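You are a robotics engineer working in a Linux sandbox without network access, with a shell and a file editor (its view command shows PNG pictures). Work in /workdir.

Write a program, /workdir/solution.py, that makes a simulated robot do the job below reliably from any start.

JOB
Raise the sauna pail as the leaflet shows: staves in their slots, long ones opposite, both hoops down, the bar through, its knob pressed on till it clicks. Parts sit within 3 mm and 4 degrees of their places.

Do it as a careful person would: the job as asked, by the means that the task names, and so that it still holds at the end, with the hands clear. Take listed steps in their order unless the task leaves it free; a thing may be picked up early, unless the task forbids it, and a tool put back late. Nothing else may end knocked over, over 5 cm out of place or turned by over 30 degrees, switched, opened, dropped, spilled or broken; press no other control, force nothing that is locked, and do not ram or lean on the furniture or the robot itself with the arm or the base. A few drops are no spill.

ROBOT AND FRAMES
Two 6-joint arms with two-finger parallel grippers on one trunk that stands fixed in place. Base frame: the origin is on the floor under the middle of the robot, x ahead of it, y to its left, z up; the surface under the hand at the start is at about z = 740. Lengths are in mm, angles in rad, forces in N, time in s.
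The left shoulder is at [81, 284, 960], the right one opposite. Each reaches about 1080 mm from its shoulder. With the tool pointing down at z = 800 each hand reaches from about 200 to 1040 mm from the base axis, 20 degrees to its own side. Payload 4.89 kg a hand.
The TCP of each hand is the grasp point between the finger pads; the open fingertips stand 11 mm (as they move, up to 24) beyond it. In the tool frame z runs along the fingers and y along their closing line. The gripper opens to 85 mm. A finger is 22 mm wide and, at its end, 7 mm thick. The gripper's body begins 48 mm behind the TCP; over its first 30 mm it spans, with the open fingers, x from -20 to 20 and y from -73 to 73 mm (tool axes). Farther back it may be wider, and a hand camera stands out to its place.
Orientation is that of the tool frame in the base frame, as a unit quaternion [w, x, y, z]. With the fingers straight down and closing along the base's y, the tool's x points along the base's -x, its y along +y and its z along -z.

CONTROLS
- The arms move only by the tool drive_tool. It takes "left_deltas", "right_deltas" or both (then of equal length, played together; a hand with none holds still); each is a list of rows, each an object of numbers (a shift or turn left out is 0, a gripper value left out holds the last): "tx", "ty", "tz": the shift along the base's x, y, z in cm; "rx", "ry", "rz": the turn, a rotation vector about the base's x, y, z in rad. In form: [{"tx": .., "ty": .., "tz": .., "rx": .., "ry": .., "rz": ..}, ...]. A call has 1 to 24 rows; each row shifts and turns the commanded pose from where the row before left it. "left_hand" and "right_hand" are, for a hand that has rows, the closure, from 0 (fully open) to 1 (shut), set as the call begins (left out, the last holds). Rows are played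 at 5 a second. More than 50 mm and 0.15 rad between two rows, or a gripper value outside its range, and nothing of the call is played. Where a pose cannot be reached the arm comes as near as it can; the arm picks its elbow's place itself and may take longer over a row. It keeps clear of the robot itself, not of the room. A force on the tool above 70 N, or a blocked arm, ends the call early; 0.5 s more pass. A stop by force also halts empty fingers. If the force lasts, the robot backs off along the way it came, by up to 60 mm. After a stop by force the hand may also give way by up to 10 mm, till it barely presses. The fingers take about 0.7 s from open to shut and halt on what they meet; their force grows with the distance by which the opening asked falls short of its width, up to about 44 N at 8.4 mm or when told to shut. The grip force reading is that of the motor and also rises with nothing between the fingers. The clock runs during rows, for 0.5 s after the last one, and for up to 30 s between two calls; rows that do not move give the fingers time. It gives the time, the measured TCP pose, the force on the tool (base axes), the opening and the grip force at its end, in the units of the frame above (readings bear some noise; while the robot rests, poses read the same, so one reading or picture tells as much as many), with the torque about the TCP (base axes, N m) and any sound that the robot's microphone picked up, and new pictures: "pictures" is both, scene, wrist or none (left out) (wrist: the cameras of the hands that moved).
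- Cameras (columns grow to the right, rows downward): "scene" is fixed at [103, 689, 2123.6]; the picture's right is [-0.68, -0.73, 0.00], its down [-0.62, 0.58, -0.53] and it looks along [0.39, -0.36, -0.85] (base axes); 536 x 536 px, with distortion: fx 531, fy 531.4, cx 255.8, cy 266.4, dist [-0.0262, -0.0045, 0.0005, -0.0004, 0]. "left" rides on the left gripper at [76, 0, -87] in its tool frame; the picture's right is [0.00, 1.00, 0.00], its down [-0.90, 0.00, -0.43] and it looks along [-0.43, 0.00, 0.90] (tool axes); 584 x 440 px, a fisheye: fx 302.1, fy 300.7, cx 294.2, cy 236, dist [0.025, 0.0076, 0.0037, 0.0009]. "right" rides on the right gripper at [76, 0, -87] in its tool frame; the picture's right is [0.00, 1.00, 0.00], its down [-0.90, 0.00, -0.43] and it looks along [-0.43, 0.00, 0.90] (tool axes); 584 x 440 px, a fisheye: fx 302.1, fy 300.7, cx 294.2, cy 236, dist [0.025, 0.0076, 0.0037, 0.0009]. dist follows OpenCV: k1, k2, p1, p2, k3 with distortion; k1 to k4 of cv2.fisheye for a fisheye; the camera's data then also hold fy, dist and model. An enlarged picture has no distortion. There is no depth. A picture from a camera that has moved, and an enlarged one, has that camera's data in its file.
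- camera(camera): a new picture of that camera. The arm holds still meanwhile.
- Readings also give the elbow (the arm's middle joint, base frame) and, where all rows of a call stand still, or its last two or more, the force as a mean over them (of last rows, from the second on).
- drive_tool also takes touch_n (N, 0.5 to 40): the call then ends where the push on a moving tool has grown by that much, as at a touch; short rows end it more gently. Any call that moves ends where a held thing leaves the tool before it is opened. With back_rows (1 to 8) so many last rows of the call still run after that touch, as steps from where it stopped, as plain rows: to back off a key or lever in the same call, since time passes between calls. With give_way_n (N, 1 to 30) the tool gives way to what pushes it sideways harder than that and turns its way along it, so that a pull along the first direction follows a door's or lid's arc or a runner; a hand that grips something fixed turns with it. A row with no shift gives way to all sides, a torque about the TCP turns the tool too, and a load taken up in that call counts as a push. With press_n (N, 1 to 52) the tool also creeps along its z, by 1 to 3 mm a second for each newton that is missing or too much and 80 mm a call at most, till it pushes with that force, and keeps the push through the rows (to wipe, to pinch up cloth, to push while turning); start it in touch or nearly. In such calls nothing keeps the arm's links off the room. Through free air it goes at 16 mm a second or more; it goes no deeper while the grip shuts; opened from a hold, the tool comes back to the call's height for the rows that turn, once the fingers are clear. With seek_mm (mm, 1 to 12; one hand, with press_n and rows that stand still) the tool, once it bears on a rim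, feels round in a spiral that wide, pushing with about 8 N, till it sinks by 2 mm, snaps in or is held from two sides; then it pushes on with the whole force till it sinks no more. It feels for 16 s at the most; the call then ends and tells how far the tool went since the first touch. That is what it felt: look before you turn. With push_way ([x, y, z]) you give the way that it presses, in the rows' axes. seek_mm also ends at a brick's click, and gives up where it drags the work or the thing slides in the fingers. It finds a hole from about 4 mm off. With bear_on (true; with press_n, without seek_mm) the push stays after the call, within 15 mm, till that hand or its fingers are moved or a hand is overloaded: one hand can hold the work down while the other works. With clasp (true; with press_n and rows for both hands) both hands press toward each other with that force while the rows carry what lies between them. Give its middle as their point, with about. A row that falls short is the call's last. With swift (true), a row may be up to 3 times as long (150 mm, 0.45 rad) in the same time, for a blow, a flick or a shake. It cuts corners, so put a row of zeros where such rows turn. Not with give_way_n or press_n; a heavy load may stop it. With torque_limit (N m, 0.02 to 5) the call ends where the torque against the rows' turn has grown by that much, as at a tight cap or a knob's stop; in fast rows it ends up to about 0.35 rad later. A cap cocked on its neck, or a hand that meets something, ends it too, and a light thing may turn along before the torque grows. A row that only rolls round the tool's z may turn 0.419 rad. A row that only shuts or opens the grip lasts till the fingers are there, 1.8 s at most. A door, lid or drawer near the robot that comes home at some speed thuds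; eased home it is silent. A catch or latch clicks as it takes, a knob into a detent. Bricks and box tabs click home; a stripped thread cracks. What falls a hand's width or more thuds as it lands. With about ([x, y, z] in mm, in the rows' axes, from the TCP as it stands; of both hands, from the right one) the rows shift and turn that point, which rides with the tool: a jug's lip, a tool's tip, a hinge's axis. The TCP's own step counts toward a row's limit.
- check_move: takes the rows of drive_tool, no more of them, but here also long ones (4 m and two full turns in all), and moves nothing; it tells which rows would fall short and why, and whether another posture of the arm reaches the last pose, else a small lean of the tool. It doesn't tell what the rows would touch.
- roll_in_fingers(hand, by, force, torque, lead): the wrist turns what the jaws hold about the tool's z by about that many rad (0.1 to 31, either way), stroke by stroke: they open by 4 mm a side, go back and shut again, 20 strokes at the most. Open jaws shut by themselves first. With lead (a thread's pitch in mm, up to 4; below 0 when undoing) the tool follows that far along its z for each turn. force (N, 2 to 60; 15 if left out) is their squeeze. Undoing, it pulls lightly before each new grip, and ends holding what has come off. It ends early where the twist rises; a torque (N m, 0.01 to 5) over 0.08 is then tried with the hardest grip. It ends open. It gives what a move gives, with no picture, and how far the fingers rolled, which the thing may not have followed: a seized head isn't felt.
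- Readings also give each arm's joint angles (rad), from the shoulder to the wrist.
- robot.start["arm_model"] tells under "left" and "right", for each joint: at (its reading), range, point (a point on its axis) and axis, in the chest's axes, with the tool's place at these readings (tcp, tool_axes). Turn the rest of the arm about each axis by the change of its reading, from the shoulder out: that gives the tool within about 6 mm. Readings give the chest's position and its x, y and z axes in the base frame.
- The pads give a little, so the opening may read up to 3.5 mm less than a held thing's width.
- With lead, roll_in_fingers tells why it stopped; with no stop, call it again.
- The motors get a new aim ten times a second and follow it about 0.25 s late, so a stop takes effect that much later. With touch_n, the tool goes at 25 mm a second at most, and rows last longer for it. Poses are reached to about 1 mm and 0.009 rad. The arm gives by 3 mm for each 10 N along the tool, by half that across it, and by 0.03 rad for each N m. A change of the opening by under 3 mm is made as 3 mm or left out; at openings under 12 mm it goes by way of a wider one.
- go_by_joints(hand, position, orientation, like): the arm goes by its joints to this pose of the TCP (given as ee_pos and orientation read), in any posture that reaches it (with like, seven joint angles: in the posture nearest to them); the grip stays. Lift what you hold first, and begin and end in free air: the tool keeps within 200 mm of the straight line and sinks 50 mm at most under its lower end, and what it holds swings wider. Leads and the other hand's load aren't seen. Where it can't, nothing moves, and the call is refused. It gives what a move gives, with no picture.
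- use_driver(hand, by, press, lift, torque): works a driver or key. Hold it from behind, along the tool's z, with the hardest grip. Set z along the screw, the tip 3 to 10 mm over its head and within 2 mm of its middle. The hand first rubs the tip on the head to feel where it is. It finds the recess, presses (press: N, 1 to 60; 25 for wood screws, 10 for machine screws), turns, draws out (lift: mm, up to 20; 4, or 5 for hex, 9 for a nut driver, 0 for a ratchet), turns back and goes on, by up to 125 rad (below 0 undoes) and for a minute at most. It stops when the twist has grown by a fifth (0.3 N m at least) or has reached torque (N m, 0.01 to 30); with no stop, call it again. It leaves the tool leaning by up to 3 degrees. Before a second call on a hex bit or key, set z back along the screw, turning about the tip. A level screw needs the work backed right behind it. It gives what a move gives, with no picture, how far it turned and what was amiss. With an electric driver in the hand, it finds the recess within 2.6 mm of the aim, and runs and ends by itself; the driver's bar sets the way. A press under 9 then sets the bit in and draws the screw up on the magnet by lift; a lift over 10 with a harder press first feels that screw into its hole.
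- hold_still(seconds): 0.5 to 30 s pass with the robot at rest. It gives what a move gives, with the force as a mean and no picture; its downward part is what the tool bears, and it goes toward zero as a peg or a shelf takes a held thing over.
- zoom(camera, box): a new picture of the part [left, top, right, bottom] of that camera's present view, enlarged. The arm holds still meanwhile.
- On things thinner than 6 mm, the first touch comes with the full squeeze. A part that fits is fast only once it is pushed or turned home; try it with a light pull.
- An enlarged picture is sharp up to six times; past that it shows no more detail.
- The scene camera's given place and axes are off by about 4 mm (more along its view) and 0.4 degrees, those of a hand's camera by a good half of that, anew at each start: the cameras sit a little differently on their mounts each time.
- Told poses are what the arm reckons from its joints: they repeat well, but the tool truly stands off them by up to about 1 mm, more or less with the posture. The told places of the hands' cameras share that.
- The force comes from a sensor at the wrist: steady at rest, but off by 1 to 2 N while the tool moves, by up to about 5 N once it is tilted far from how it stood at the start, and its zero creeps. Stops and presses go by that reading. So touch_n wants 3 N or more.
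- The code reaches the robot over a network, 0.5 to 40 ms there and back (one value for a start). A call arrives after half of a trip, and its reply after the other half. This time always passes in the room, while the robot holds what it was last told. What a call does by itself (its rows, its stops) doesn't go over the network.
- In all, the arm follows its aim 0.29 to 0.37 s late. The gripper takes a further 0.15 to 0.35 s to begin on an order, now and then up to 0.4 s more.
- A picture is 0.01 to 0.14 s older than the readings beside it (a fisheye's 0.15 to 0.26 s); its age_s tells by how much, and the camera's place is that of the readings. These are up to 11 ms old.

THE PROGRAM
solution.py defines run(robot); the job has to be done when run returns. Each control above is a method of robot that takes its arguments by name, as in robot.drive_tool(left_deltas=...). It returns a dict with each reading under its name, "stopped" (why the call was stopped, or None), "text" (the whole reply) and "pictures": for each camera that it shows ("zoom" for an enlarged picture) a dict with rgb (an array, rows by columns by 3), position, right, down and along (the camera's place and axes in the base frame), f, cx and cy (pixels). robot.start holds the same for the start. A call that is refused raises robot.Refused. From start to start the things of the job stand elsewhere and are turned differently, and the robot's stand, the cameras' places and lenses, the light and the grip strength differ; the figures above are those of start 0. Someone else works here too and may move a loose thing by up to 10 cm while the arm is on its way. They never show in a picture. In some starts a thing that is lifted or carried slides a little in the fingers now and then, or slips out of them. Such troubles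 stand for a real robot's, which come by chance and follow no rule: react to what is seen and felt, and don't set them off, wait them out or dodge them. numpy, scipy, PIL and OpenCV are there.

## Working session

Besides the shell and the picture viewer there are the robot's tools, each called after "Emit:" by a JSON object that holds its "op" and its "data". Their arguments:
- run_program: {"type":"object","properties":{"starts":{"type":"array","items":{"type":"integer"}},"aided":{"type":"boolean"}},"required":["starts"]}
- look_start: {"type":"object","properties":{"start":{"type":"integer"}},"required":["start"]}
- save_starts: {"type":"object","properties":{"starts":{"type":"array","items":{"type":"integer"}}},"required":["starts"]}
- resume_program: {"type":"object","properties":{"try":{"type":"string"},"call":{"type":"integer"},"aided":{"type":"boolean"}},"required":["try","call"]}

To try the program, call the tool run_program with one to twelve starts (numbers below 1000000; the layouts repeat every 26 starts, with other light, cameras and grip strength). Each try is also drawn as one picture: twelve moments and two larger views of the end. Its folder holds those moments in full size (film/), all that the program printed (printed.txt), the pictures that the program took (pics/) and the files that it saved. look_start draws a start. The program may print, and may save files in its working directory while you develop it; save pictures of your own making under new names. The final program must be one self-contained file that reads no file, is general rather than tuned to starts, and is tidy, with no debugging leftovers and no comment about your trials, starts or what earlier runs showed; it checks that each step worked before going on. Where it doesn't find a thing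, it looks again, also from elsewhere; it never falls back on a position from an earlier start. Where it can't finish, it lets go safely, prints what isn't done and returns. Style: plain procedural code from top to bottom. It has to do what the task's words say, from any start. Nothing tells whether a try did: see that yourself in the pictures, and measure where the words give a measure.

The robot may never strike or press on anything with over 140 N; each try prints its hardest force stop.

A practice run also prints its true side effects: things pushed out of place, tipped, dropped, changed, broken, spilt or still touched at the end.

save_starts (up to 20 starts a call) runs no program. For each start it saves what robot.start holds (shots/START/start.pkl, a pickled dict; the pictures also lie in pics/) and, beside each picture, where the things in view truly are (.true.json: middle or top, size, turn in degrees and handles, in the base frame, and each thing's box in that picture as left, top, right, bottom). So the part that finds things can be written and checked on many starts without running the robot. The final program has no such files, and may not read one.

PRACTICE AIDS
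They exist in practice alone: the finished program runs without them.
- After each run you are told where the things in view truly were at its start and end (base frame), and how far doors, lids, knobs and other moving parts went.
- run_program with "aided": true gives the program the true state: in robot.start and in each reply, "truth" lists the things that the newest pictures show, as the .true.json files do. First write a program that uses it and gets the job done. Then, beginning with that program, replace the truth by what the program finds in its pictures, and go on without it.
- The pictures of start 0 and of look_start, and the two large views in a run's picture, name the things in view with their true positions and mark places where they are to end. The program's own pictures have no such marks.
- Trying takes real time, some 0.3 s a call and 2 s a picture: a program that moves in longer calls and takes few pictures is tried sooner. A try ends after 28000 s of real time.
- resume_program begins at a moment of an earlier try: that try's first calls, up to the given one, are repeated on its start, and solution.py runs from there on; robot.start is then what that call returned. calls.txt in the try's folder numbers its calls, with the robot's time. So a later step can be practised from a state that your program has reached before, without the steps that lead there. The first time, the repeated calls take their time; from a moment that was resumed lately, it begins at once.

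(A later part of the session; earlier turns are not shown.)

```bash
cd /workdir; cat dev/p0_head.py dev/p_dev.py dev/p1_kin.py dev/p2_move.py
```

```text
"""Raise the sauna pail: staves into the base, both hoops down, the bar through, the knob on.

Lengths are in mm, angles in rad. Poses are 4 x 4 matrices in the robot's base frame.
"""
import contextlib
import itertools

import cv2
import numpy as np
from scipy.ndimage import gaussian_filter
from scipy.spatial import ConvexHull
from scipy.spatial.transform import Rotation

cv2.setNumThreads(1)

EX, EY, EZ = np.eye(3)
ATTITUDES = Rotation.random(2500, random_state=0).as_matrix()
HANDS = ("left", "right")
SIDE = {"left": 1.0, "right": -1.0}
OTHER = {"left": "right", "right": "left"}

# ---------------------------------------------------------------- sizes of the parts
TABLE = 740.0
BASE_HEIGHT, BASE_RADIUS, RACK_HEIGHT = 24.0, 98.0, 22.0
SLOTS, SLOT_RADIUS, SLOT_LENGTH, SLOT_WIDTH = 16, 84.0, 20.6, 8.6
PITCH = 2 * np.pi / SLOTS
# A stave's frame lies in its shoulder: x points out of the pail and z up the stave.
TENON, STEP, TOP = 14.0, 73.0, {"short": 109.0, "long": 179.0}
LOWER_RADIUS, UPPER_RADIUS, HOLE_HEIGHT, HOLE_RADIUS = 91.0, 88.0, 153.5, 7.5
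LONG_SLOTS = (4, 12)
# A hoop's frame lies in the middle of its foot. Sizes are inner radius, outer radius and height.
HOOP_SIZES = {"wide": (91.8, 95.8, 25.0), "narrow": (88.6, 92.5, 15.0)}
HOOP_SEATS = {"wide": 0.0, "narrow": STEP}
# The bar's frame lies under its head and z points to its tip; the knob's lies in its mouth and z points inward.
BAR_RADIUS, BAR_LENGTH, HEAD_RADIUS, HEAD_LENGTH = 6.0, 188.0, 12.0, 18.0
KNOB_RADIUS, KNOB_LENGTH, MOUTH_RADIUS = 13.0, 20.0, 7.5
FITTERS = {"wide": HANDS, "narrow": HANDS, "bar": ("left",), "knob": ("right",)}
NAMES = {"wide": "wide hoop", "narrow": "narrow hoop", "bar": "bar", "knob": "knob", "pail": "whole pail"}

# What the program knows at present, filled in as it goes.
arms = {}
world = {}


# ---------------------------------------------------------------- geometry
def unit(v):
    v = np.asarray(v, float)
    return v / (np.linalg.norm(v, axis=-1, keepdims=True) + 1e-12)


def heading(angle):
    return np.stack([np.cos(angle), np.sin(angle), np.zeros_like(angle)], -1)


def pose_of(p, R=None):
    p = np.asarray(p, float)
    R = np.eye(3) if R is None else R
    T = np.zeros(np.broadcast_shapes(p.shape[:-1], R.shape[:-2]) + (4, 4))
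    T[..., :3, :3], T[..., :3, 3], T[..., 3, 3] = R, p, 1
    return T


def axes_from(z, y):
    """The rotation with this z axis whose y axis is nearest to y."""
    z, y = np.broadcast_arrays(unit(z), np.asarray(y, float))
    y = unit(y - z * (y * z).sum(-1, keepdims=True))
    return np.stack([np.cross(y, z), y, z], -1)


def rotation(vector):
    vector = np.asarray(vector, float)
    return Rotation.from_rotvec(vector.reshape(-1, 3)).as_matrix().reshape(vector.shape[:-1] + (3, 3))


def turn_between(A, B):
    """Rotation vector, in base axes, that takes pose A to pose B."""
    R = B[..., :3, :3] @ np.swapaxes(A[..., :3, :3], -1, -2)
    return Rotation.from_matrix(R.reshape(-1, 3, 3)).as_rotvec().reshape(R.shape[:-2] + (3,))


def turned(vector, about=(0, 0, 0)):
    R = rotation(vector)
    return pose_of(np.asarray(about, float) - R @ np.asarray(about, float), R)


def shift(x=0.0, y=0.0, z=0.0):
    return pose_of(np.stack(np.broadcast_arrays(x, y, z), -1))


def invert(T):
    R = np.swapaxes(T[..., :3, :3], -1, -2)
    return pose_of(-(R @ T[..., :3, 3:])[..., 0], R)


def apply(T, points):
    points = np.asarray(points, float)
    if points.ndim == 1:
        return T[..., :3, :3] @ points + T[..., :3, 3]
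    return points @ np.swapaxes(T[..., :3, :3], -1, -2) + T[..., None, :3, 3]


def length(v):
    return np.linalg.norm(v, axis=-1)


def grid(*values):
    """All combinations of the values, one flat array for each argument."""
    return [a.ravel() for a in np.meshgrid(*[np.asarray(v, float) for v in values], indexing="ij")]


import pickle, time, os
np.set_printoptions(precision=2, suppress=True, linewidth=220)
LOG = open("log.txt", "w"); T0 = time.time(); NV = [0]
def trace(*a):
    print("[%6.1f|%4.0f|%4.0f]" % (world.get("clock", 0), time.time() - T0, time.process_time()), *a, file=LOG, flush=True)
def trace_reply(reply, paths, ends, options):
    world["calls"] = world.get("calls", 0) + 1
    extra = [l for l in reply["text"].split("\n") if not l.startswith(("left_", "right_", "chest", "clock", "stops so far")) and "allow a turn" not in l]
    if extra and not (len(extra) == 1 and "changed by as much" in extra[0]): trace("   TEXT", [e[:260] for e in extra], {k: v for k, v in options.items()})
def trace_view(view):
    NV[0] += 1; view["n"] = NV[0]; world["calls"] = world.get("calls", 0) + 1
    v = dict(view); v["rgb"] = cv2.imencode(".png", view["rgb"])[1]; v["arms at"] = cv2.imencode(".png", view["arms at"])[1]; v["held"] = {h: arms[h]["held"] for h in HANDS}
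    v["arms"] = {h: {k: arms[h][k] for k in ("pose", "width", "q")} for h in HANDS}
    pickle.dump(v, open("views_%03d.pkl" % NV[0], "wb"))
def snapshot():
    pickle.dump((world, {h: {k: v for k, v in arms[h].items()} for h in HANDS}, NV[0]), open("state_%04d.pkl" % world["calls"], "wb"))
# ---------------------------------------------------------------- the arms
UPPER_ARM, FOREARM, WRIST_LINK, TOOL_LENGTH, WRIST_OFFSET = 425.0, 392.0, 100.0, 242.05, 134.0
SHOULDER_HEIGHT = 960.0
JOINT_LOW = np.array([-1.6, -0.7, 0.16, -1.08, 0.3, -2.98])
JOINT_HIGH = np.array([1.6, 1.9, 2.75, 4.68, 2.25, 2.98])
JOINT_SPARE = np.array([0.03, 0.03, 0.17, 0.06, 0.06, 0.08])
OPEN = 85.0
CAMERA = pose_of([76, 0, -87], axes_from([-0.4302, 0, 0.9027], [-0.9027, 0, -0.4302]))


def forward(hand, q):
    """Tool poses, and the joints' places from the shoulder to the wrist, for joint angles q."""
    s, q = SIDE[hand], np.atleast_2d(q)
    out, across = heading(-s * q[:, 0]), heading(np.pi / 2 - s * q[:, 0])

    def lean(angle):
        return np.sin(angle)[:, None] * out + np.cos(angle)[:, None] * EZ

    pitch = q[:, 1] + q[:, 2] - q[:, 3]
    link, down, inward = lean(pitch + np.pi / 2), -lean(pitch), -s * across
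    root = arms[hand]["root"]
    elbow = root + UPPER_ARM * lean(q[:, 1])
    wrist1 = elbow + FOREARM * lean(q[:, 1] + q[:, 2])
    wrist2 = wrist1 + WRIST_OFFSET * inward
    wrist3 = wrist2 + WRIST_LINK * link
    cos5, sin5 = np.cos(q[:, 4:5]), np.sin(q[:, 4:5])
    z = sin5 * down + cos5 * inward
    x = -link * np.cos(q[:, 5:]) - (s * sin5 * across + cos5 * down) * np.sin(q[:, 5:])
    joints = [root + 138 * inward, elbow + 138 * inward, elbow + 7 * inward, wrist1 + 7 * inward, wrist2, wrist3]
    return pose_of(wrist3 + TOOL_LENGTH * z, np.stack([x, np.cross(z, x), z], -1)), joints


def inverse(hand, T):
    """Joint angles, elbow up, for tool poses T; NaN where they are out of reach."""
    s, T = SIDE[hand], np.reshape(T, (-1, 4, 4))
    x, z = T[:, :3, 0], T[:, :3, 2]
    wrist = T[:, :3, 3] - TOOL_LENGTH * z - arms[hand]["root"]
    with np.errstate(invalid="ignore", divide="ignore"):
        swing = np.arctan2(wrist[:, 1], wrist[:, 0]) + s * np.arcsin(WRIST_OFFSET / length(wrist[:, :2]))
        out, across = heading(swing), heading(swing + np.pi / 2)
        cos5 = -s * (z * across).sum(1, keepdims=True)
        sin5 = np.sqrt(1 - cos5 ** 2)
        down = (z + s * cos5 * across) / sin5
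        pitch = np.arctan2(-(down * out).sum(1), -down[:, 2])
        link = np.cos(pitch)[:, None] * out - np.sin(pitch)[:, None] * EZ
        roll = np.arctan2(-(x * (s * sin5 * across + cos5 * down)).sum(1), -(x * link).sum(1))
        wrist = wrist - WRIST_LINK * link
        far, high = (wrist * out).sum(1), wrist[:, 2]
        bend = np.arccos((far ** 2 + high ** 2 - UPPER_ARM ** 2 - FOREARM ** 2) / (2 * UPPER_ARM * FOREARM))
        lift = np.arctan2(far, high) - np.arctan2(FOREARM * np.sin(bend), UPPER_ARM + FOREARM * np.cos(bend))
        nod = (lift + bend - pitch + 1.33) % (2 * np.pi) - 1.33
        return np.stack([-s * swing, lift, bend, nod, np.arccos(cos5[:, 0]), roll], -1)


def wrist_clear(q):
    """Whether the forearm and the wrist's housings stay well above the bench."""
    forearm = q[..., 1] + q[..., 2]
    wrist = SHOULDER_HEIGHT + UPPER_ARM * np.cos(q[..., 1]) + FOREARM * np.cos(forearm)
    return np.minimum(wrist, wrist - WRIST_LINK * np.sin(forearm - q[..., 3])) > TABLE + 95


def within_limits(q, spare=0.0):
    return (np.minimum(q - JOINT_LOW, JOINT_HIGH - q) > spare * JOINT_SPARE).all(-1) & wrist_clear(q)


def reaches(hand, *poses, spare=0.0):
    """Whether the hand can pass through all these poses without unwinding a joint."""
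    q = [inverse(hand, T) for T in poses]
    return np.all([within_limits(a, spare) & (np.abs(a - q[0]).max(1) < 1.2) for a in q], 0)


def joint_cost(q, start):
    """Grows with the way from start to q, and near the ends of the joints' ranges."""
    room = np.minimum(q - JOINT_LOW, JOINT_HIGH - q)
    return length((q - start) * [1.5, 1.5, 1.2, 1, 1, 0.8]) + 4 * np.clip(0.25 - room, 0, None).sum(-1)


# ---------------------------------------------------------------- keeping clear
def fingertip(width):
    """How far the fingertips stand beyond the TCP at this opening."""
    return min(24.0, np.sqrt(57.15 ** 2 - (width / 2 - 5.2) ** 2) - 32.8)


def hand_balls(width):
    """The gripper as balls (x, y, z, radius) in the tool frame, the pads first."""
    tip, y = fingertip(width), width / 2
    parts = [grid(np.linspace(-7.5, 7.5, 5), [y + 3.5], tip - np.array([3.5, 8, 13, 19, 26, 33]), [3.5]),
             grid([-2.5, 2.5], [y + 7.5], tip - np.array([12, 19, 26, 33]), [4.8]),
             grid([-7, 0, 7], [y + 7, y + 19], [tip - 45], [7.5])]
    elbow = np.array([61 + width / 8, -75])
    for t in np.linspace(0.25, 1, 4):
        outer = (1 - t) * np.array([y + 19, tip - 45]) + t * (elbow - [6, 0])
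        inner = (1 - t) * np.array([y + 7, tip - 45]) + t * np.array([13, -72])
        parts += [grid([-7, 7], outer[:1], outer[1:], [8.5]), grid([-12, 0, 12], inner[:1], inner[1:], [7.5])]
    parts += [grid([-8, 0, 8], [7, 20], [-60], [12]), grid([0], [12, 36], [-78], [20]),
              grid([-42], [8], [-90, -114], [18])]
    half = np.concatenate([np.stack(part, -1) for part in parts])
    middle = [[0, 0, z, 41] for z in (-118, -148, -178, -208)] + [[0, 0, -240, 46], [0, 0, -268, 46]]
    middle += [[82, 0, -100, 24], [52, 0, -112, 14]]
    balls = np.concatenate([half, half * [1, -1, 1, 1], middle])
    return balls[np.argsort(balls[:, 3] > 3.5, kind="stable")]


def carried_balls(T, balls):
    placed = apply(T, balls[:, :3])
    return np.concatenate([placed, np.broadcast_to(balls[:, 3:], placed.shape[:-1] + (1,))], -1)


def link_balls(joints):
    """The arm up to its wrist as balls: upper arm, forearm and the wrist's housings."""
    links = [(0, 1, np.linspace(0, 1, 8), 66), (1, 2, [0.5, 1.1], 66), (2, 3, np.linspace(0.15, 0.9, 8), 48),
             (3, 4, [-0.2, 0.1, 0.45, 0.75], 48), (4, 5, [-0.25, 0.1, 0.55], 48)]
    centres = [joints[a] + t * (joints[b] - joints[a]) for a, b, steps, _ in links for t in steps]
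    radii = np.array([radius for _, _, steps, radius in links for _ in steps], float)
    centres = np.stack(centres, 1)
    return np.concatenate([centres, np.broadcast_to(radii[:, None], centres.shape[:-1] + (1,))], -1)


def tool_balls(hand):
    """Gripper and load in the tool frame, without the finest balls."""
    balls = hand_balls(arms[hand]["width"])
    tips = grid([0], np.array([-1, 1]) * (arms[hand]["width"] / 2 + 4), [-4, 12], [13])
    return np.concatenate([balls[balls[:, 3] > 8], np.stack(tips, -1), arms[hand]["load"]])


def arm_balls(hand, q):
    T, joints = forward(hand, q)
    return np.concatenate([link_balls(joints), carried_balls(T, tool_balls(hand))], 1)


def ball_gap(a, b):
    """Least gap between two sets of balls, for each of their leading indices."""
    a, b = a.astype(np.float32), b.astype(np.float32)
    square = ((a[..., :3] ** 2).sum(-1)[..., :, None] + (b[..., :3] ** 2).sum(-1)[..., None, :]
              - 2 * a[..., :3] @ np.swapaxes(b[..., :3], -1, -2))
    return (np.sqrt(np.maximum(square, 0)) - a[..., :, None, 3] - b[..., None, :, 3]).min((-1, -2))


def box(T, low, high):
    """An obstacle between two corners in the frame T: its middle pose and half sizes."""
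    low, high = np.array(low, float), np.array(high, float)
    return T @ pose_of((low + high) / 2), (high - low) / 2


def box_top(T, half):
    return T[2, 3] + np.abs(T[2, :3]) @ half


def box_gaps(balls, boxes, far=30.0):
    """Gap of each ball to the nearest box, up to far."""
    flat = balls.reshape(-1, 4)
    gaps = np.full(len(flat), far)
    low, high = (flat[:, :3] - flat[:, 3:]).T.copy(), (flat[:, :3] + flat[:, 3:]).T.copy()
    lowest, highest = low.min(1, initial=np.inf), high.max(1, initial=-np.inf)
    for T, half in boxes:
        extent = np.abs(T[:3, :3]) @ half + far
        start, end = T[:3, 3] - extent, T[:3, 3] + extent
        if (lowest < end).all() and (highest > start).all():
            near = np.flatnonzero((low < end[:, None]).all(0) & (high > start[:, None]).all(0))
            d = np.abs((flat[near, :3] - T[:3, 3]) @ T[:3, :3]) - half
            gap = length(np.maximum(d, 0)) + np.minimum(d.max(1, initial=-np.inf), 0) - flat[near, 3]
            gaps[near] = np.minimum(gaps[near], gap)
    return gaps.reshape(balls.shape[:-1])


def hand_gap(T, width, boxes, far=6.0):
    """Least gap of the gripper at the tool poses T to the boxes, up to far."""
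    return box_gaps(carried_balls(T, hand_balls(width)), boxes, far).min(-1)


def links_gap(hand, T, boxes):
    """Least gap of the arm, up to its wrist, to the boxes at each of the tool poses T."""
    return box_gaps(link_balls(forward(hand, inverse(hand, T))[1]), boxes).min(1, initial=30)


def room_gap(hand, q, boxes):
    """Least gap of the arm in postures q to the table, the boxes and itself."""
    balls = arm_balls(hand, q)
    gaps = np.minimum(box_gaps(balls, boxes), balls[..., 2] - balls[..., 3] - TABLE).min(1)
    return np.minimum(gaps, ball_gap(balls[:, :17], balls[:, 25:]) - 10)


def arm_gap(hand, q, other_q=None):
    """Least gap between the two arms; the other stands still unless its postures are given."""
    other = OTHER[hand]
    return ball_gap(arm_balls(hand, q), arm_balls(other, posture(other) if other_q is None else other_q))


def posture(hand):
    """Joint angles at the pose that the hand was last told."""
    q = inverse(hand, arms[hand]["aim"])[0]
    return q if np.abs(q - arms[hand]["q"]).max() < 0.3 else arms[hand]["q"]


# ---------------------------------------------------------------- moving
def read(reply):
    for hand in HANDS:
        w, x, y, z = reply[hand + "_orientation"]
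        arms[hand].update(pose=pose_of(reply[hand + "_ee_pos"], Rotation.from_quat([x, y, z, w]).as_matrix()),
                          q=np.delete(reply[hand + "_joint angles"], 2), width=reply[hand + "_width"],
                          force=np.array(reply[hand + "_ft_force"]), moment=np.array(reply[hand + "_moment"]))
    world["heard"] += "".join(line for line in reply.get("text", "").splitlines() if line.startswith("heard"))
    world["clock"] = reply["clock"]  #DEV
    return reply


def drive(robot, paths, widths=None, still=0, **options):
    """Plays a list of tool poses for each hand, then rows at rest. Returns the last reply."""
    count = max(len(path) for path in paths.values()) + still
    rows, ends = {}, {}
    for hand, path in paths.items():
        poses = np.array([arms[hand]["aim"]] + list(path))
        steps = np.zeros((count, 6))
        if len(path):
            steps[:len(path)] = np.hstack([np.diff(poses[:, :3, 3], axis=0) / 10, turn_between(poses[:-1], poses[1:])])
        rows[hand] = [dict(zip(("tx", "ty", "tz", "rx", "ry", "rz"), map(float, step))) for step in steps]
        ends[hand] = poses[-1]
    for hand, width in (widths or {}).items():
        options[hand + "_hand"] = float(np.clip(1 - width / OPEN, 0, 1))
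    for first in range(0, count, 24):
        reply = read(robot.drive_tool(**{hand + "_deltas": rows[hand][first:first + 24] for hand in paths}, **options))
        trace_reply(reply, paths, ends, options)  #DEV
        if reply["stopped"]:
            break
    for hand in paths:
        arm = arms[hand]
        give = 5 + 0.6 * length(arm["force"])
        astray = length((arm["pose"] - ends[hand])[:3, 3]) > give or length(turn_between(arm["pose"], ends[hand])) > 0.1
        arm["aim"] = arm["pose"] if reply["stopped"] or astray or "press_n" in options else ends[hand]
    return reply


def straight(start, end, step=30.0):
    way, turn = (end - start)[:3, 3], turn_between(start, end)
    count = int(np.ceil(max(length(way) / step, length(turn) / min(0.14, step / 100), 1)))
    t = np.arange(1, count + 1)[:, None] / count
    return pose_of(start[:3, 3] + t * way, rotation(t * turn) @ start[:3, :3])


def go(robot, hand, *poses, step=30.0, width=None, **options):
    """Moves the tool along straight lines through the poses."""
    corners = [arms[hand]["aim"]] + list(poses)
    path = np.concatenate([straight(a, b, step) for a, b in zip(corners, corners[1:])])
    return drive(robot, {hand: path}, None if width is None else {hand: width}, **options)


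def set_width(robot, hand, width):
    drive(robot, {hand: []}, {hand: width}, still=1)
    return arms[hand]["width"]


def along_route(route, t):
    """Postures at the fractions t of a route through the postures given."""
    route = np.array(route)
    way = np.append(0, np.cumsum(length(np.diff(route, axis=0) * [2.5, 2.5, 1.5, 1, 1, 1]) + 1e-6))
    return np.stack([np.interp(t * way[-1], way, joint) for joint in route.T], -1), way[-1]


def rest_pose(hand):
    return pose_of([540, 480 * SIDE[hand] + 0.4 * world["base"][1, 3], 1040], axes_from(-EZ, EY))


def find_route(hand, goal, boxes, apart=None):
    """Postures that lead clear of the boxes to the posture goal, and by apart more, if given, of the other arm."""
    start = posture(hand)

    def gaps(q):
        gap = room_gap(hand, q, boxes)
        return gap if apart is None else np.minimum(gap, arm_gap(hand, q) - apart)

    def raised(q):
        T = forward(hand, q)[0][0]
        ways = [T @ shift(z=-50), shift(z=60) @ T, shift(-40, 0, 140) @ T, shift(-90, 80 * SIDE[hand], 100) @ T]
        return [[]] + [[a] for a in inverse(hand, np.array(ways)) if within_limits(a) and np.abs(a - q).max() < 1]

    middle = (start + goal) / 2
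    rest = np.append(inverse(hand, rest_pose(hand))[0, :5], middle[5])
    middles = [[], [middle + [0, -0.2, 0, -0.2, 0, 0]], [middle + [0, -0.45, 0.1, -0.35, 0, 0]], [rest]]
    routes = [[start] + a + b + c + [goal] for a in raised(start) for b in middles for c in raised(goal)]
    at_ends = gaps(np.array([start, goal]))
    routes.sort(key=lambda route: along_route(route, 0.0)[1])
    for (most, rise), route in itertools.product(((15, 40), (10, 4)), routes):
        way = along_route(route, 0.0)[1]
        t = np.linspace(0, 1, int(way / 0.07) + 3)
        wanted = np.minimum(most, np.minimum(at_ends[0] + rise * way * t, at_ends[1] + rise * way * (1 - t)) - 1)
        q = along_route(route, t)[0]
        if all((gaps(q[k::4]) >= wanted[k::4]).all() for k in (2, 0, 1, 3) if len(q) > k):
            return route
    return None


def route_rows(routes):
    """The routes as postures, one for each row, easing in and out."""
    for count in itertools.count(1):
        t = np.linspace(0, 1, count + 1)
        t = 0.5 * t + 0.25 * (1 - np.cos(np.pi * t))
        postures = {hand: along_route(route, t)[0] for hand, route in routes.items()}
        pace = 0.0
        for hand, q in postures.items():
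            T = forward(hand, q)[0]
            step, turn = (50, 0.17) if len(arms[hand]["load"]) else (100, 0.33)
            pace = max(pace, length(np.diff(T[:, :3, 3], axis=0)).max() / step, np.abs(np.diff(q, axis=0)).max() / turn,
                       length(turn_between(T[:-1], T[1:])).max() / turn)
        if pace < 1:
            return postures


def follow(robot, routes, goals, widths, still):
    paths = {hand: list(forward(hand, q[1:-1])[0]) + [goals[hand]] if len(q) > 2 else [goals[hand]]
             for hand, q in route_rows(routes).items()}
    widths = {hand: width for hand, width in widths.items() if hand in paths}
    reply = drive(robot, paths, widths, still=still, swift=True)
    return not reply["stopped"] and all(length((arms[hand]["pose"] - goals[hand])[:3, 3]) < 6 for hand in paths)


def travel(robot, goals, widths=None, still=1):
    """Takes one hand or both through free air to tool poses. Tells whether they got there.

    Both go at once if they can, else one after the other; a hand that is in the way goes to its rest pose first.
    """
    widths, boxes = widths or {}, obstacles()
    ends = {hand: inverse(hand, T)[0] for hand, T in goals.items()}
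    if not all(wrist_clear(q) for q in ends.values()):
        return False
    if len(goals) == 2:
        routes = {hand: find_route(hand, ends[hand], boxes) for hand in HANDS}
        if all(routes.values()):
            q = route_rows(routes)
            gaps = arm_gap("left", q["left"], q["right"])
            if gaps.min() > min(45, gaps[0] - 2, gaps[-1] - 2):
                return follow(robot, routes, goals, widths, still)
    waiting = list(goals)
    movable = [hand for hand in sorted(HANDS, key=lambda hand: hand in goals) if not arms[hand]["engaged"]]
    while waiting:
        moves = [(hand, goals[hand]) for hand in waiting] + [(hand, rest_pose(hand)) for hand in movable]
        for (apart, spare), (hand, T) in itertools.product(((25, 60), (10, 15)), moves):
            end, idle = inverse(hand, T)[0], OTHER[hand] in movable and OTHER[hand] not in goals
            route = find_route(hand, end, boxes, apart) if arm_gap(hand, end)[0] > (spare if idle else 15) else None
            if route:
                break
        else:
            trace("travel failed", {h: T[:3, 3] for h, T in goals.items()}, ends, world["calls"]); world["goals"] = goals; snapshot()  #DEV
            return False
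        arrives = T is goals.get(hand)
        if not follow(robot, {hand: route}, {hand: T}, widths if arrives else {}, still):
            trace("travel cut short", hand, T[:3, 3], world["calls"])  #DEV
            return False
        waiting = [other for other in waiting if other != hand] + [hand] * (hand in goals and not arrives)
        movable = [other for other in movable if arrives or other != hand]
    return True
```

```bash
cd /workdir; cat dev/p3_cam.py dev/p7_plan.py; cat tmp/tg.py; cat tmp/tf.py
```

```text
# ---------------------------------------------------------------- cameras
def make_view(picture, camera):
    """A picture with its camera's pose as told; the mount's error is added by camera_pose."""
    axes = np.stack([picture["right"], picture["down"], picture["along"]], -1)
    return {"rgb": np.asarray(picture["rgb"]), "camera": camera,
            "told": pose_of(picture["position"], Rotation.from_matrix(axes).as_matrix()),
            "focal": np.array([picture["f"], picture.get("fy", picture["f"])]),
            "centre": np.array([picture["cx"], picture["cy"]]),
            "model": picture.get("model"), "dist": picture.get("dist")}


def camera_pose(view):
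    return view["told"] @ world["mount"].get(view["camera"], np.eye(4))


def to_pixels(view, d):
    """Pixels of points given in the camera's own axes."""
    if view["model"] == "fisheye":
        r = np.hypot(d[..., 0], d[..., 1]) + 1e-9
        t = np.arctan2(r, d[..., 2])
        bent = t * np.polyval(np.append(view["dist"][::-1], 1), t * t)
        xy = d[..., :2] * (bent / r)[..., None]
    else:
        xy = d[..., :2] / np.maximum(d[..., 2:], 1e-3)
        if view["model"]:
            r2 = np.minimum((xy * xy).sum(-1, keepdims=True), 2)
            xy = xy * (1 + view["dist"][0] * r2 + view["dist"][1] * r2 * r2)
    return xy * view["focal"] + view["centre"]


def project(view, points):
    T = camera_pose(view)
    return to_pixels(view, (points - T[:3, 3]) @ T[:3, :3])


def in_picture(view, uv, margin=2):
    height, width = view["rgb"].shape[:2]
    return ((uv[..., 0] > margin) & (uv[..., 0] < width - 1 - margin)
            & (uv[..., 1] > margin) & (uv[..., 1] < height - 1 - margin))


def sample(image, uv, border=cv2.BORDER_REPLICATE):
    """The image's values at the pixels uv, of any shape."""
    flat = np.clip(uv, -9, 9999).reshape(-1, 2).astype(np.float32)
    padded = np.zeros((len(flat) // 1024 + 1, 1024, 2), np.float32)
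    padded.reshape(-1, 2)[:len(flat)] = flat
    values = cv2.remap(image, padded, None, cv2.INTER_LINEAR, borderMode=border)
    return values.reshape((-1,) + image.shape[2:])[:len(flat)].reshape(uv.shape[:-1] + image.shape[2:])


def level_grid(low, high, z, step):
    """Points of a level plane; rows run along x and columns along y."""
    x, y = np.meshgrid(np.arange(low[0], high[0], step), np.arange(low[1], high[1], step), indexing="ij")
    return np.stack([x, y, np.full_like(x, z, dtype=float)], -1)


def arm_depths(view):
    """For each pixel of the view, how far off the robot's own arms cover it, in steps of 4 mm up to 255."""
    depths = np.full(view["rgb"].shape[:2], 255, np.uint8)
    balls = [carried_balls(arms[hand]["pose"], hand_balls(arms[hand]["width"])) for hand in HANDS]
    balls += [link_balls(forward(hand, arms[hand]["q"])[1])[0] for hand in HANDS if hand != view["camera"]]
    balls = carried_balls(invert(camera_pose(view)), np.concatenate(balls))
    balls = balls[balls[:, 2] > np.maximum(balls[:, 3] + 12, 0.25 * length(balls[:, :3]))]
    for ball in balls[np.argsort(-length(balls[:, :3]))]:
        rim = ball[:3] + (ball[3] + 1) * heading(np.arange(12) * np.pi / 6) @ axes_from(ball[:3], EY).T
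        corners = np.clip(to_pixels(view, rim), -4000, 4000).astype(np.int32)
        cv2.fillConvexPoly(depths, corners, int(min(255, length(ball[:3]) / 4)))
    return depths


def in_sight(view, points, uv, margin=2):
    """Which points, seen at the pixels uv, lie in the picture with no arm in front of them."""
    far = np.minimum(length(points - camera_pose(view)[:3, 3]) / 4 + 1.5, 254)
    return in_picture(view, uv, margin) & (sample(view["arms at"], uv) > far)


def take_view(robot, hand, points=None):
    """A picture of the hand's camera, enlarged to the points if there are any."""
    if points is None:
        view = make_view(robot.camera(camera=hand)["pictures"][hand], hand)
    else:
        lens = arms[hand]["lens"]
        uv = to_pixels(lens, apply(invert(arms[hand]["pose"] @ CAMERA), points))
        size = np.array(lens["rgb"].shape[1::-1])
        low = np.clip(uv.min(0) - 3, 0, size - 40)
        high = np.clip(uv.max(0) + 3, low + 39, size)
        view = make_view(robot.zoom(camera=hand, box=[int(v) for v in (*low, *high)])["pictures"]["zoom"], hand)
    view["arms at"] = arm_depths(view)
    trace_view(view)  #DEV
    return view


def around(centre, radius):
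    """Points on a level circle, to enlarge a picture to."""
    return centre + radius * heading(np.linspace(0, 2 * np.pi, 8, endpoint=False))


def look_pose(hand, target, eye, start=None, other_q=None):
    """A tool pose that has the camera near eye and the target in view, clear of the fingers."""
    start = posture(hand) if start is None else start
    nearer = unit((arms[hand]["root"] - eye) * [1, 1, 0])
    spin, above, back = grid(np.arange(16) * np.pi / 8, [0.2, 0.34, 0.48], [0, 35, 70, 110, 160, 220, 300])
    eyes = eye + back[:, None] * nearer
    sight = apply(pose_of(0 * EX, CAMERA[:3, :3]), np.stack([0 * above, -np.sin(above), np.cos(above)], -1))
    R = axes_from(target - eyes, EX) @ rotation(spin[:, None] * EZ) @ np.swapaxes(axes_from(sight, EY), 1, 2)
    T = pose_of(eyes - R @ CAMERA[:3, 3], R)
    q = inverse(hand, T)
    cost = np.where(within_limits(q), joint_cost(q, start) + back / 30 + 2 * np.abs(above - 0.34), np.inf)
    boxes = obstacles()
    for k in np.argsort(cost)[:80]:
        if (np.isfinite(cost[k]) and room_gap(hand, q[k], boxes)[0] > 15
                and (other_q is None or arm_gap(hand, q[k], other_q).min() > 55)):
            return T[k]
    return None


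# ---------------------------------------------------------------- what stands in the way
BENCH = box(np.eye(4), (0, -1500, TABLE - 100), (2000, 1500, TABLE))


def stave_boxes(stave):
    T, top = stave["pose"], TOP[stave["kind"]]
    return [box(T, (-7, -17, 0), (6.5, 17, STEP)), box(T, (-7, -16.5, STEP), (4, 16.5, top)), box(T, (-4, -10, -TENON), (4, 10, 0))]


def thing_boxes(name, T):
    if name in HOOP_SIZES:
        inner, outer, height = HOOP_SIZES[name]
        return [box(T @ turned(k * np.pi / 10 * EZ), (inner - 1, -15, 0), (outer, 15, height)) for k in range(20)]
    if name == "bar":
        return [box(T, (-6, -6, 0), (6, 6, BAR_LENGTH)), box(T, (-12, -12, -HEAD_LENGTH), (12, 12, 0))]
    return [box(T, (-13, -13, 0), (13, 13, KNOB_LENGTH))]


def standing_stave(slot, kind, base=None):
    return {"kind": kind, "pose": (world["base"] if base is None else base) @ slot_frame(slot)}


def scene_boxes(*left_out):
    """Boxes round everything on the bench but the staves, or the things by name, that are left out."""
    staves = [stave for stave in world["staves"] if not any(stave is other for other in left_out)]
    staves += [standing_stave(slot, kind) for slot, kind in world["placed"].items()]
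    things = [part for name, T in world["things"].items() if name not in left_out for part in thing_boxes(name, T)]
    return world["fixed"] + world["easel"] + world["bumps"] + things + [part for stave in staves for part in stave_boxes(stave)]


def obstacles():
    """What a travelling arm keeps clear of: a layer over the bench and whatever stands out of it."""
    layer = box(np.eye(4), (0, -1500, TABLE), (2000, 1500, TABLE + world["layer"]))
    tall = [(T, half) for T, half in scene_boxes() if box_top(T, half) > TABLE + world["layer"]]
    return [layer] + tall


def lies_on(upper, lower):
    """Whether one stave keeps another from being lifted."""
    points = apply(lower["pose"], np.stack(grid([0], [-15, 0, 15], np.arange(-8, TOP[lower["kind"]], 6)), -1))
    T = upper["pose"]
    return upper is not lower and blocked(STAVES[upper["kind"]], apply(invert(T), points + 6 * EZ), 0 * points + T[2, :3], -1.5).any()


# ---------------------------------------------------------------- choosing grasps
def tool_on(points, along, closing, width, depth):
    """Tool poses whose fingertips, shut to this width, reach depth beyond the points."""
    return pose_of(points + unit(along) * np.reshape(depth - fingertip(width), (-1, 1)), axes_from(along, closing))


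def approach(T):
    """Poses on the way down to a grasp, from the highest on."""
    return [shift(z=55) @ T @ shift(z=-35), shift(z=25) @ T @ shift(z=-35), T @ shift(z=-35), T @ shift(z=-15), T]


def best_grasp(T, cost, opening, width, hands, boxes, own=(), least=1.0):
    """The cheapest of the tool poses T that a hand reaches with its fingers clear: cost, hand, index.

    The fingers are open to opening on their way, and shut to width; own are boxes round the thing itself.
    """
    tips = np.concatenate([hand_balls(opening)[:60][hand_balls(opening)[:60, 2] > fingertip(opening) - 9]])
    shut = hand_balls(width)[:60]
    shut = shut[shut[:, 2] > fingertip(width) - 4]
    costs = np.array([cost + 0.25 * np.nan_to_num(np.where(reaches(hand, T, approach(T)[0]), joint_cost(
        inverse(hand, T), inverse(hand, rest_pose(hand))), np.inf), nan=np.inf, posinf=np.inf) + hands[hand] for hand in hands])
    k = np.flatnonzero(np.isfinite(costs.min(0)))
    k = k[box_gaps(carried_balls(T[k], shut), [BENCH] + boxes, 1.0).min(1) > 0.7]
    gap = box_gaps(carried_balls(T[k], tips), boxes, 5.0).min(1)
    k, gap = k[gap > least], gap[gap > least]
    costs = costs[:, k] + 0.12 * (5 - gap) ** 2
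    order = np.argsort(costs, axis=None)[:1500]
    for first in range(0, len(order), 30):
        rows, columns = np.unravel_index(order[first:first + 30], costs.shape)
        clear = np.isfinite(costs[rows, columns])
        for step in reversed(approach(T[k[columns]])):
            clear[clear] = hand_gap(step[clear], opening, [BENCH] + boxes + list(own)) > least
        for row, column in zip(rows[clear], columns[clear]):
            hand = list(hands)[row]
            balls = np.concatenate([link_balls(forward(hand, inverse(hand, T[k[column]]))[1])[0],
                                    carried_balls(T[k[column]], hand_balls(opening)[-8:])])
            if box_gaps(balls, [BENCH] + boxes).min() > 6:
                return costs[row, column], hand, k[column]
    return np.inf, None, None


def plan_pick(stave, hands, boxes):
    """The best way to pick a stave up: its cost, hand, tool pose, opening and the width to be felt."""
    S, top, best = stave["pose"], TOP[stave["kind"]], {"cost": np.inf}
    upright = abs(S[2, 2]) > 0.8
    for axis, width in ((1, 35.0), (0, 12.0)):
        if abs(S[2, axis]) > 0.75:
            continue
        if upright:
            places, depths = [top - 12 if S[2, 2] > 0 else 8], [12]
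        else:
            places, depths = np.arange(8, top - 6, 10), [9, 6.1, 5, 3.5, 1.5, -1, -3.5] if axis else [12, 6, 0, -6]
        place, pitch, roll, side, depth = grid(
            places, np.radians([0, -12, 12, -25, 25, -38, 38, -50, 50]),
            np.radians([0, -6, 6, -12, 12] + ([-25, 25] if abs(S[2, axis]) > 0.2 else [])), [1, -1], depths)
        closing = S[:3, axis]
        down = unit(closing * closing[2] - EZ)
        lean = rotation(roll[:, None] * np.cross(closing, down))
        along = lean @ rotation(pitch[:, None] * closing) @ down
        T = tool_on(apply(S, place[:, None] * EZ), along, lean @ closing * side[:, None], width, depth)
        bite = depth + (7 if axis else 17) + 8 * np.abs(np.sin(pitch)) - 17 * np.abs(np.sin(roll)) * axis
        cost = ((pitch / 0.6) ** 2 + (roll / 0.17) ** 2 + 1 - along[:, 2] ** 2
                + np.where(bite < 5, np.inf, np.clip(13.5 - bite, 0, None) ** 2 / 16))
        cost += axis if upright else ((place - 0.42 * top) / 30) ** 2 + 2 * (place > top - 48)
        for spare in (20, 11):
            if best["cost"] > cost.min() + 1.5 + (spare < 15):
                total, hand, k = best_grasp(T, cost + (spare < 15), width + spare, width, hands, boxes, stave_boxes(stave))
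                if total < best["cost"]:
                    best = {"cost": total, "hand": hand, "tool": T[k], "opening": width + spare, "width": width}
                    best["info"] = (place[k], np.degrees([pitch[k], roll[k]]).round(), depth[k])  #DEV
    return best


def drag_ways(stave, boxes):
    """Shifts along the bench that take a lying stave into more room, the most promising first."""
    S, top = stave["pose"], TOP[stave["kind"]]
    angle, far = grid(np.arange(24) * np.pi / 12, [30, 45, 65, 90])
    ways = far[:, None] * heading(angle)
    body = np.vstack([np.stack(grid([0], [-11, 0, 11], np.linspace(6, top - 6, 14), [6]), -1), [0, 0, -8, 6]])
    body = carried_balls(S, body)
    gaps = box_gaps(carried_balls(pose_of(np.linspace(0, 1, 9)[:, None, None] * ways), body), boxes, 1.0).min(2)
    middle, across = apply(S, 0.42 * top * EZ), unit(np.cross(EZ, S[:3, 2]))
    fingers = [np.append(middle + side * across + along * S[:3, 2] + 5 * EZ, 8) for side in (-26, 26) for along in (-10, 10)]
    room = box_gaps(carried_balls(pose_of(ways), np.array(fingers)), boxes, 3.0).min(1)
    inside = np.array([from_edge(end) > 70 for end in middle + ways])
    nearer = length((middle + ways - world["base"][:3, 3])[:, :2]) < min(190, length((middle - world["base"][:3, 3])[:2]))
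    cost = far / 30 - room + 4 * nearer + np.clip((middle + ways)[:, 0] - 950, 0, None) / 15
    cost += 3 * np.clip(np.minimum(gaps[0], 0) - gaps.min(0), 0, None) + jitter(len(far))
    return [(cost[k], ways[k]) for k in np.argsort(cost) if inside[k]]


def plan_drag(stave, boxes):
    """The best way to draw a stave along with the shut fingertips: its cost, hand, tool pose and shift."""
    S, top = stave["pose"], TOP[stave["kind"]]
    place, tilt, lean, roll = grid(top * np.array([0.45, 0.3, 0.6, 0.15, 0.8]), [0, 0.3, 0.6], *2 * [np.arange(8) * np.pi / 4])
    along = rotation(tilt[:, None] * heading(lean)) @ -EZ
    spots = apply(S, place[:, None] * EZ) + (7 * abs(S[2, 0]) + 17 * abs(S[2, 1]) + 10 * np.sin(tilt))[:, None] * EZ
    T = tool_on(spots, along, heading(roll), 0, 0)
    cost = np.where((tilt > 0) | (lean == 0), ((place - 0.45 * top) / 25) ** 2 + (tilt / 0.3) ** 2, np.inf)
    for way_cost, way in drag_ways(stave, boxes)[:8] if abs(S[2, 2]) < 0.8 else []:
        clear = np.all([hand_gap(pose_of(t * way) @ T, 0, boxes, 2.0) > 1 for t in (0.5, 1)], 0)
        ends = [pose_of(way) @ T, approach(pose_of(way) @ T)[0]]
        hands = {hand: np.where(reaches(hand, T, *ends, spare=0.5), 0, np.inf) for hand in HANDS}
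        total, hand, k = best_grasp(T, np.where(clear, cost, np.inf), 0, 0, hands, boxes)
        if hand:
            return {"cost": total + way_cost, "hand": hand, "tool": T[k], "way": way}
    return {"cost": np.inf}


def top_grasps(kind):
    """Tool poses, in the stave's frame, that take it by the faces at its top, with their costs."""
    tilt, aside, side = grid(np.radians([0, -4, 4, -8, 8, -16, 16, -26, 26, -38, 38]), [0, -5, 5], [1, -1])
    points = np.stack([0 * aside - 1.5, aside, 0 * aside + TOP[kind] - 16], -1)
    along = rotation(tilt[:, None] * EX) @ -EZ
    return tool_on(points, along, side[:, None] * EX, 11, 13 - 8 * np.abs(tilt)), (tilt / 0.3) ** 2 + np.abs(aside) / 8


def passing_grasps():
    """Tool poses, in the stave's frame, that leave its top to the other hand, with their costs and widths."""
    tilt, side = grid(np.radians([0, -25, 25, -50, 50]), [1, -1])
    foot = tool_on(10 * EZ, rotation(tilt[:, None] * EX) @ EZ, side[:, None] * EX, 14, 11)
    place, way, lean, hand_side = grid([44, 30], [1, -1], np.radians([0, -20, 20]), [1, -1])
    middle = tool_on(place[:, None] * EZ, way[:, None] * (rotation(lean[:, None] * EY) @ EX), hand_side[:, None] * EY, 35, 11)
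    costs = np.concatenate([tilt ** 2, 0.3 + lean ** 2 + (44 - place) / 40])
    return np.concatenate([foot, middle]), costs, np.array([14.0] * len(foot) + [35.0] * len(middle))


def way_in(hand, slot):
    """A stave's poses on its way into the slot: high up, low outside the ring, over the slot and home."""
    home, out = world["bases"][hand] @ slot_frame(slot), 15 if np.cos(slot * PITCH) > 0.3 else 40
    ways = [(out, 0, TOP["short"] + TENON + 8), (15, 0, TENON + 6), (0, 0, TENON + 5), (0, 0, 0)]
    return [home @ shift(*way) for way in ways]


def can_stand(hand, slot, grasps, spare=0.0):
    """Which of the tool poses, given in the stave's frame, let the hand stand a stave in the slot."""
    high, low, over, home = (T @ grasps for T in way_in(hand, slot))
    boxes, good = scene_boxes(), reaches(hand, home, over, low, high, spare=spare)
    for T, width in ((home, 22), (shift(z=20) @ home, 22), (shift(z=50) @ home, 22), (low, 11), (shift(z=30) @ low, 11)):
        good[good] = hand_gap(T[good], width, boxes) > 3 * spare - 1
    good[good] = links_gap(hand, home[good], boxes) > 6 + 6 * spare
    return good


def standing_grasps(slot, kind):
    """For each hand, which top grasps let it stand a stave in the slot, with as much to spare as there can be."""
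    for spare in (1.0, 0.5, 0.0):
        good = {hand: can_stand(hand, slot, top_grasps(kind)[0], spare) for hand in HANDS}
        if any(some.any() for some in good.values()):
            break
    return good


def hands_apart(grip, width, grasps, openings):
    """Which grasps, in the stave's frame, leave room beside a hand that holds the stave with this grip."""
    holder = carried_balls(invert(grip), np.concatenate([hand_balls(width), hand_balls(width + 20)]))
    return np.array([min(ball_gap(carried_balls(T @ shift(z=-back), hand_balls(opening)), holder) for back in (0, 20)) > 3
                     for T, opening in zip(grasps, openings)], bool)


def next_grasps(giver, slot):
    """Grasps for the other hand, best first: one for the slot if there is any, else one to pass the stave back from.

    With no slot they are grasps by the sides, from which the stave can be laid down.
    """
    held, taker = arms[giver]["held"], OTHER[giver]
    grasps, costs = top_grasps(held["kind"])
    widths = np.full(len(grasps), 11.0)
    good = np.zeros(len(grasps), bool) if slot is None else standing_grasps(slot, held["kind"])[taker]
    good[good] = hands_apart(held["grip"], held["width"], grasps[good], widths[good] + 20)
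    if good.any():
        costs = costs + 0.25 * joint_cost(inverse(taker, way_in(taker, slot)[3] @ grasps), inverse(taker, rest_pose(taker)))
    else:
        grasps, costs, widths = passing_grasps()
        good = hands_apart(held["grip"], held["width"], grasps, widths + 20) & ((widths > 30) | (slot is not None))
    return [(grasps[k], widths[k]) for k in np.argsort(costs + 0.3 * jitter(len(costs))) if good[k]]


def jitter(count):
    """Costs that make a choice come out differently after each trouble."""
    return min(world["troubles"], 3) * np.random.default_rng(world["troubles"]).random(count)


def meeting_pose(giver, grasp, width):
    """The giver's tool pose for handing its load over, where the taker's pose in the load's frame is grasp."""
    taker, base = OTHER[giver], world["base"][:3, 3]
    to_taker = arms[giver]["held"]["grip"] @ grasp
    R = ATTITUDES[(ATTITUDES[:, 2, 2] < 0.15) & (ATTITUDES[:, 2] @ to_taker[:3, 2] < 0.15)]
    places = base + np.stack(grid([-70, 10], [-230, 230], [150, 210]), -1)
    T = pose_of(places[:, None], R).reshape(-1, 4, 4)
    poses = {giver: [T, T @ shift(z=-70)], taker: [T @ to_taker @ shift(z=-60), T @ to_taker]}
    good = reaches(giver, *poses[giver]) & reaches(taker, *poses[taker])
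    q = {hand: [inverse(hand, pose[good]) for pose in poses[hand]] for hand in HANDS}
    T = T[good]
    cost = (T[:, 2, 3] - base[2]) / 100 - (T[:, 0, 3] - base[0]) / 120
    for hand in HANDS:
        cost += 0.4 * joint_cost(q[hand][0], posture(hand)) + 0.6 * joint_cost(q[hand][0], inverse(hand, rest_pose(hand)))
    boxes = obstacles()
    for k in np.argsort(cost + jitter(len(cost)))[:60]:
        links = {hand: link_balls(forward(hand, q[hand][hand == taker][k])[1]) for hand in HANDS}
        if (all(room_gap(hand, np.array([a[k] for a in q[hand]]), boxes).min() > 20 for hand in HANDS)
                and all(ball_gap(links[hand], arm_balls(OTHER[hand], q[OTHER[hand]][hand != taker][k]))[0] > 45 for hand in HANDS)):
            return T[k]
    return None


def watching_pose(hand, target, facing, other_poses):
    """A tool pose from which the camera sees target at close range, about along facing or against it."""
    other_q, ways = inverse(OTHER[hand], np.array(other_poses)), heading(np.arange(18) * np.pi / 9)
    own_side = unit((arms[hand]["root"] - target) * [1, 1, 0] + 300 * SIDE[hand] * EY)
    for way in ways[np.argsort(jitter(len(ways)) / 2 - np.abs(ways @ facing) - ways @ own_side)[:8]]:
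        T = look_pose(hand, target, target + 230 * way + 120 * EZ, other_q=other_q)
        if T is not None:
            return T
    return None


def parking_poses(hand):
    """Tool poses that lay a held stave, bar or knob down in a free place away from the base, the best first."""
    held, base = arms[hand]["held"], world["base"][:3, 3]
    kind, grip, middle = held["kind"], held["grip"], middle_of(held["kind"])
    up, height, levels = -unit(grip[2, :3] * [1, 1, 0]), KNOB_RADIUS, [0]
    if kind in STAVES:
        axis = int(np.abs(grip[1, :2]).argmin())
        up, height, levels = np.sign(up[axis]) * np.eye(3)[axis], (7, 17)[axis], [0, RACK_HEIGHT]
    elif kind == "knob" and abs(grip[2, 2]) > 0.92:
        up, height = -np.sign(grip[2, 2]) * EZ, KNOB_LENGTH / 2
    x, y, turn, level = grid(np.arange(-160, 260, 20), SIDE[hand] * np.arange(-300, 620, 20),
                             np.arange(12) * np.pi / 6, levels)
    R = rotation(turn[:, None] * EZ) @ axes_from(up, np.roll(up, 1)).T
    S = pose_of(np.stack([base[0] + x, base[1] + y, TABLE + level + height], -1) - R @ middle, R)
    T = S @ invert(grip)
    good = (np.hypot(x, y) > 215) & reaches(hand, T, shift(30, 0, 0) @ T, shift(z=70) @ T)
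    S, T, level, centres = S[good], T[good], level[good], apply(S[good], middle)
    cost = length((T - arms[hand]["pose"])[:, :3, 3]) / 300 + 0.3 * joint_cost(inverse(hand, T), posture(hand))
    if kind in STAVES:
        others = np.array([stave_centre(stave) for stave in world["staves"]] + [base])
        cost += np.clip(130 - length(centres[:, None] - others).min(1), 0, None) / 60
    else:
        cost += S[:, 1, 2] + length(centres - base - [-60, 280 * SIDE[FITTERS[kind][0]], 0]) / 100
    hoops = [box(P, (-90, -90, 0), (90, 90, 30)) for name, P in world["things"].items() if name in HOOP_SIZES]
    boxes = scene_boxes() + hoops
    above_racks = [(P, half) for P, half in boxes if box_top(P, half) > TABLE + RACK_HEIGHT + 0.9]
    half = PARTS[kind]["corners"][:, 2].max() - middle[2]
    feet = np.stack(grid([0], [0], middle[2] + (half - 10) * np.array([-1, 0, 1]), [0]), -1)
    room = np.stack(grid([0], [0], middle[2] + (half - 14) * np.linspace(-1, 1, 9), [25]), -1)
    room[2:7, 3] = 38
    for k in np.array_split(np.argsort(cost), len(cost) // 1500 + 1):
        under = carried_balls(S[k], feet)
        under[..., 2] = TABLE + RACK_HEIGHT - 2
        k = k[(level[k] == 0) | (box_gaps(under, world["racks"]).max(1) < -1)]
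        gaps = [box_gaps(carried_balls(S[k], room), some, 1.0).min(1) for some in (boxes, above_racks)]
        k = [i for i in k[np.where(level[k] == 0, *gaps) > 0] if min(map(from_edge, apply(S[i], feet[:, :3]))) > 60]
        for i in k[:40]:
            if (hand_gap(shift(z=np.array([2, 30])) @ T[i], held["width"] + 16, boxes).min() > 1
                    and links_gap(hand, T[i], boxes)[0] > 15):
                yield T[i]
exec(open('/workdir/dev/env.py').read())
load_state('/workdir/runs/025_start70',239)
print({h:(arms[h]['pose'][:3,3],arms[h]['width']) for h in HANDS})
def follow(robot,routes,goals,widths,still):
    for h,T in goals.items():
        rows=route_rows(routes)[h]; print('follow',h,T[:3,3],T[:3,2],len(routes[h]),'rows',len(rows)-1)
        q=along_route(routes[h],np.linspace(0,1,40))[0]; w0=arms[h]['width']
        for w in (w0,85):
            arms[h]['width']=w; print(w,room_gap(h,q,obstacles()).round().astype(int))
            print('  fine',hand_gap(forward(h,q)[0],w,obstacles(),30.).round().astype(int))
        print('  rows',forward(h,rows)[0][:,:3,3].round().tolist())
        print('  arm',arm_gap(h,q).round().astype(int))
        arms[h].update(pose=T,aim=T,q=inverse(h,T)[0],width=widths.get(h,w0))
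    return True
def take_view(*a): raise SystemExit
look_at(None,'left',np.array([609.77,135.3,755.]),125,260)
exec(open('/workdir/dev/env.py').read())
def follow(robot,routes,goals,widths,still):
    for h,T in goals.items():
        q=along_route(routes[h],np.linspace(0,1,60))[0]
        print('   follow',h,T[:3,3],'least arm gap',arm_gap(h,q).min().round(1),'room',room_gap(h,q,obstacles()).min().round(1)); arms[h].update(pose=T,aim=T,q=inverse(h,T)[0])
    return True
def snapshot(): pass
for d,ns in (('024_start60',(248,250,252)),):
  for n in ns:
    load_state('/workdir/runs/'+d,n); t=time.time()
    print(n,travel(None,world['goals']),time.time()-t)
import re
for d in ('024_start53','024_start54'):
  for l in open(f'/workdir/runs/{d}/log.txt'):
    if 'travel failed' in l:
        n=int(l.split()[-1]); load_state('/workdir/runs/'+d,n); t=time.time()
        print(d,n,travel(None,world['goals']),time.time()-t)
```

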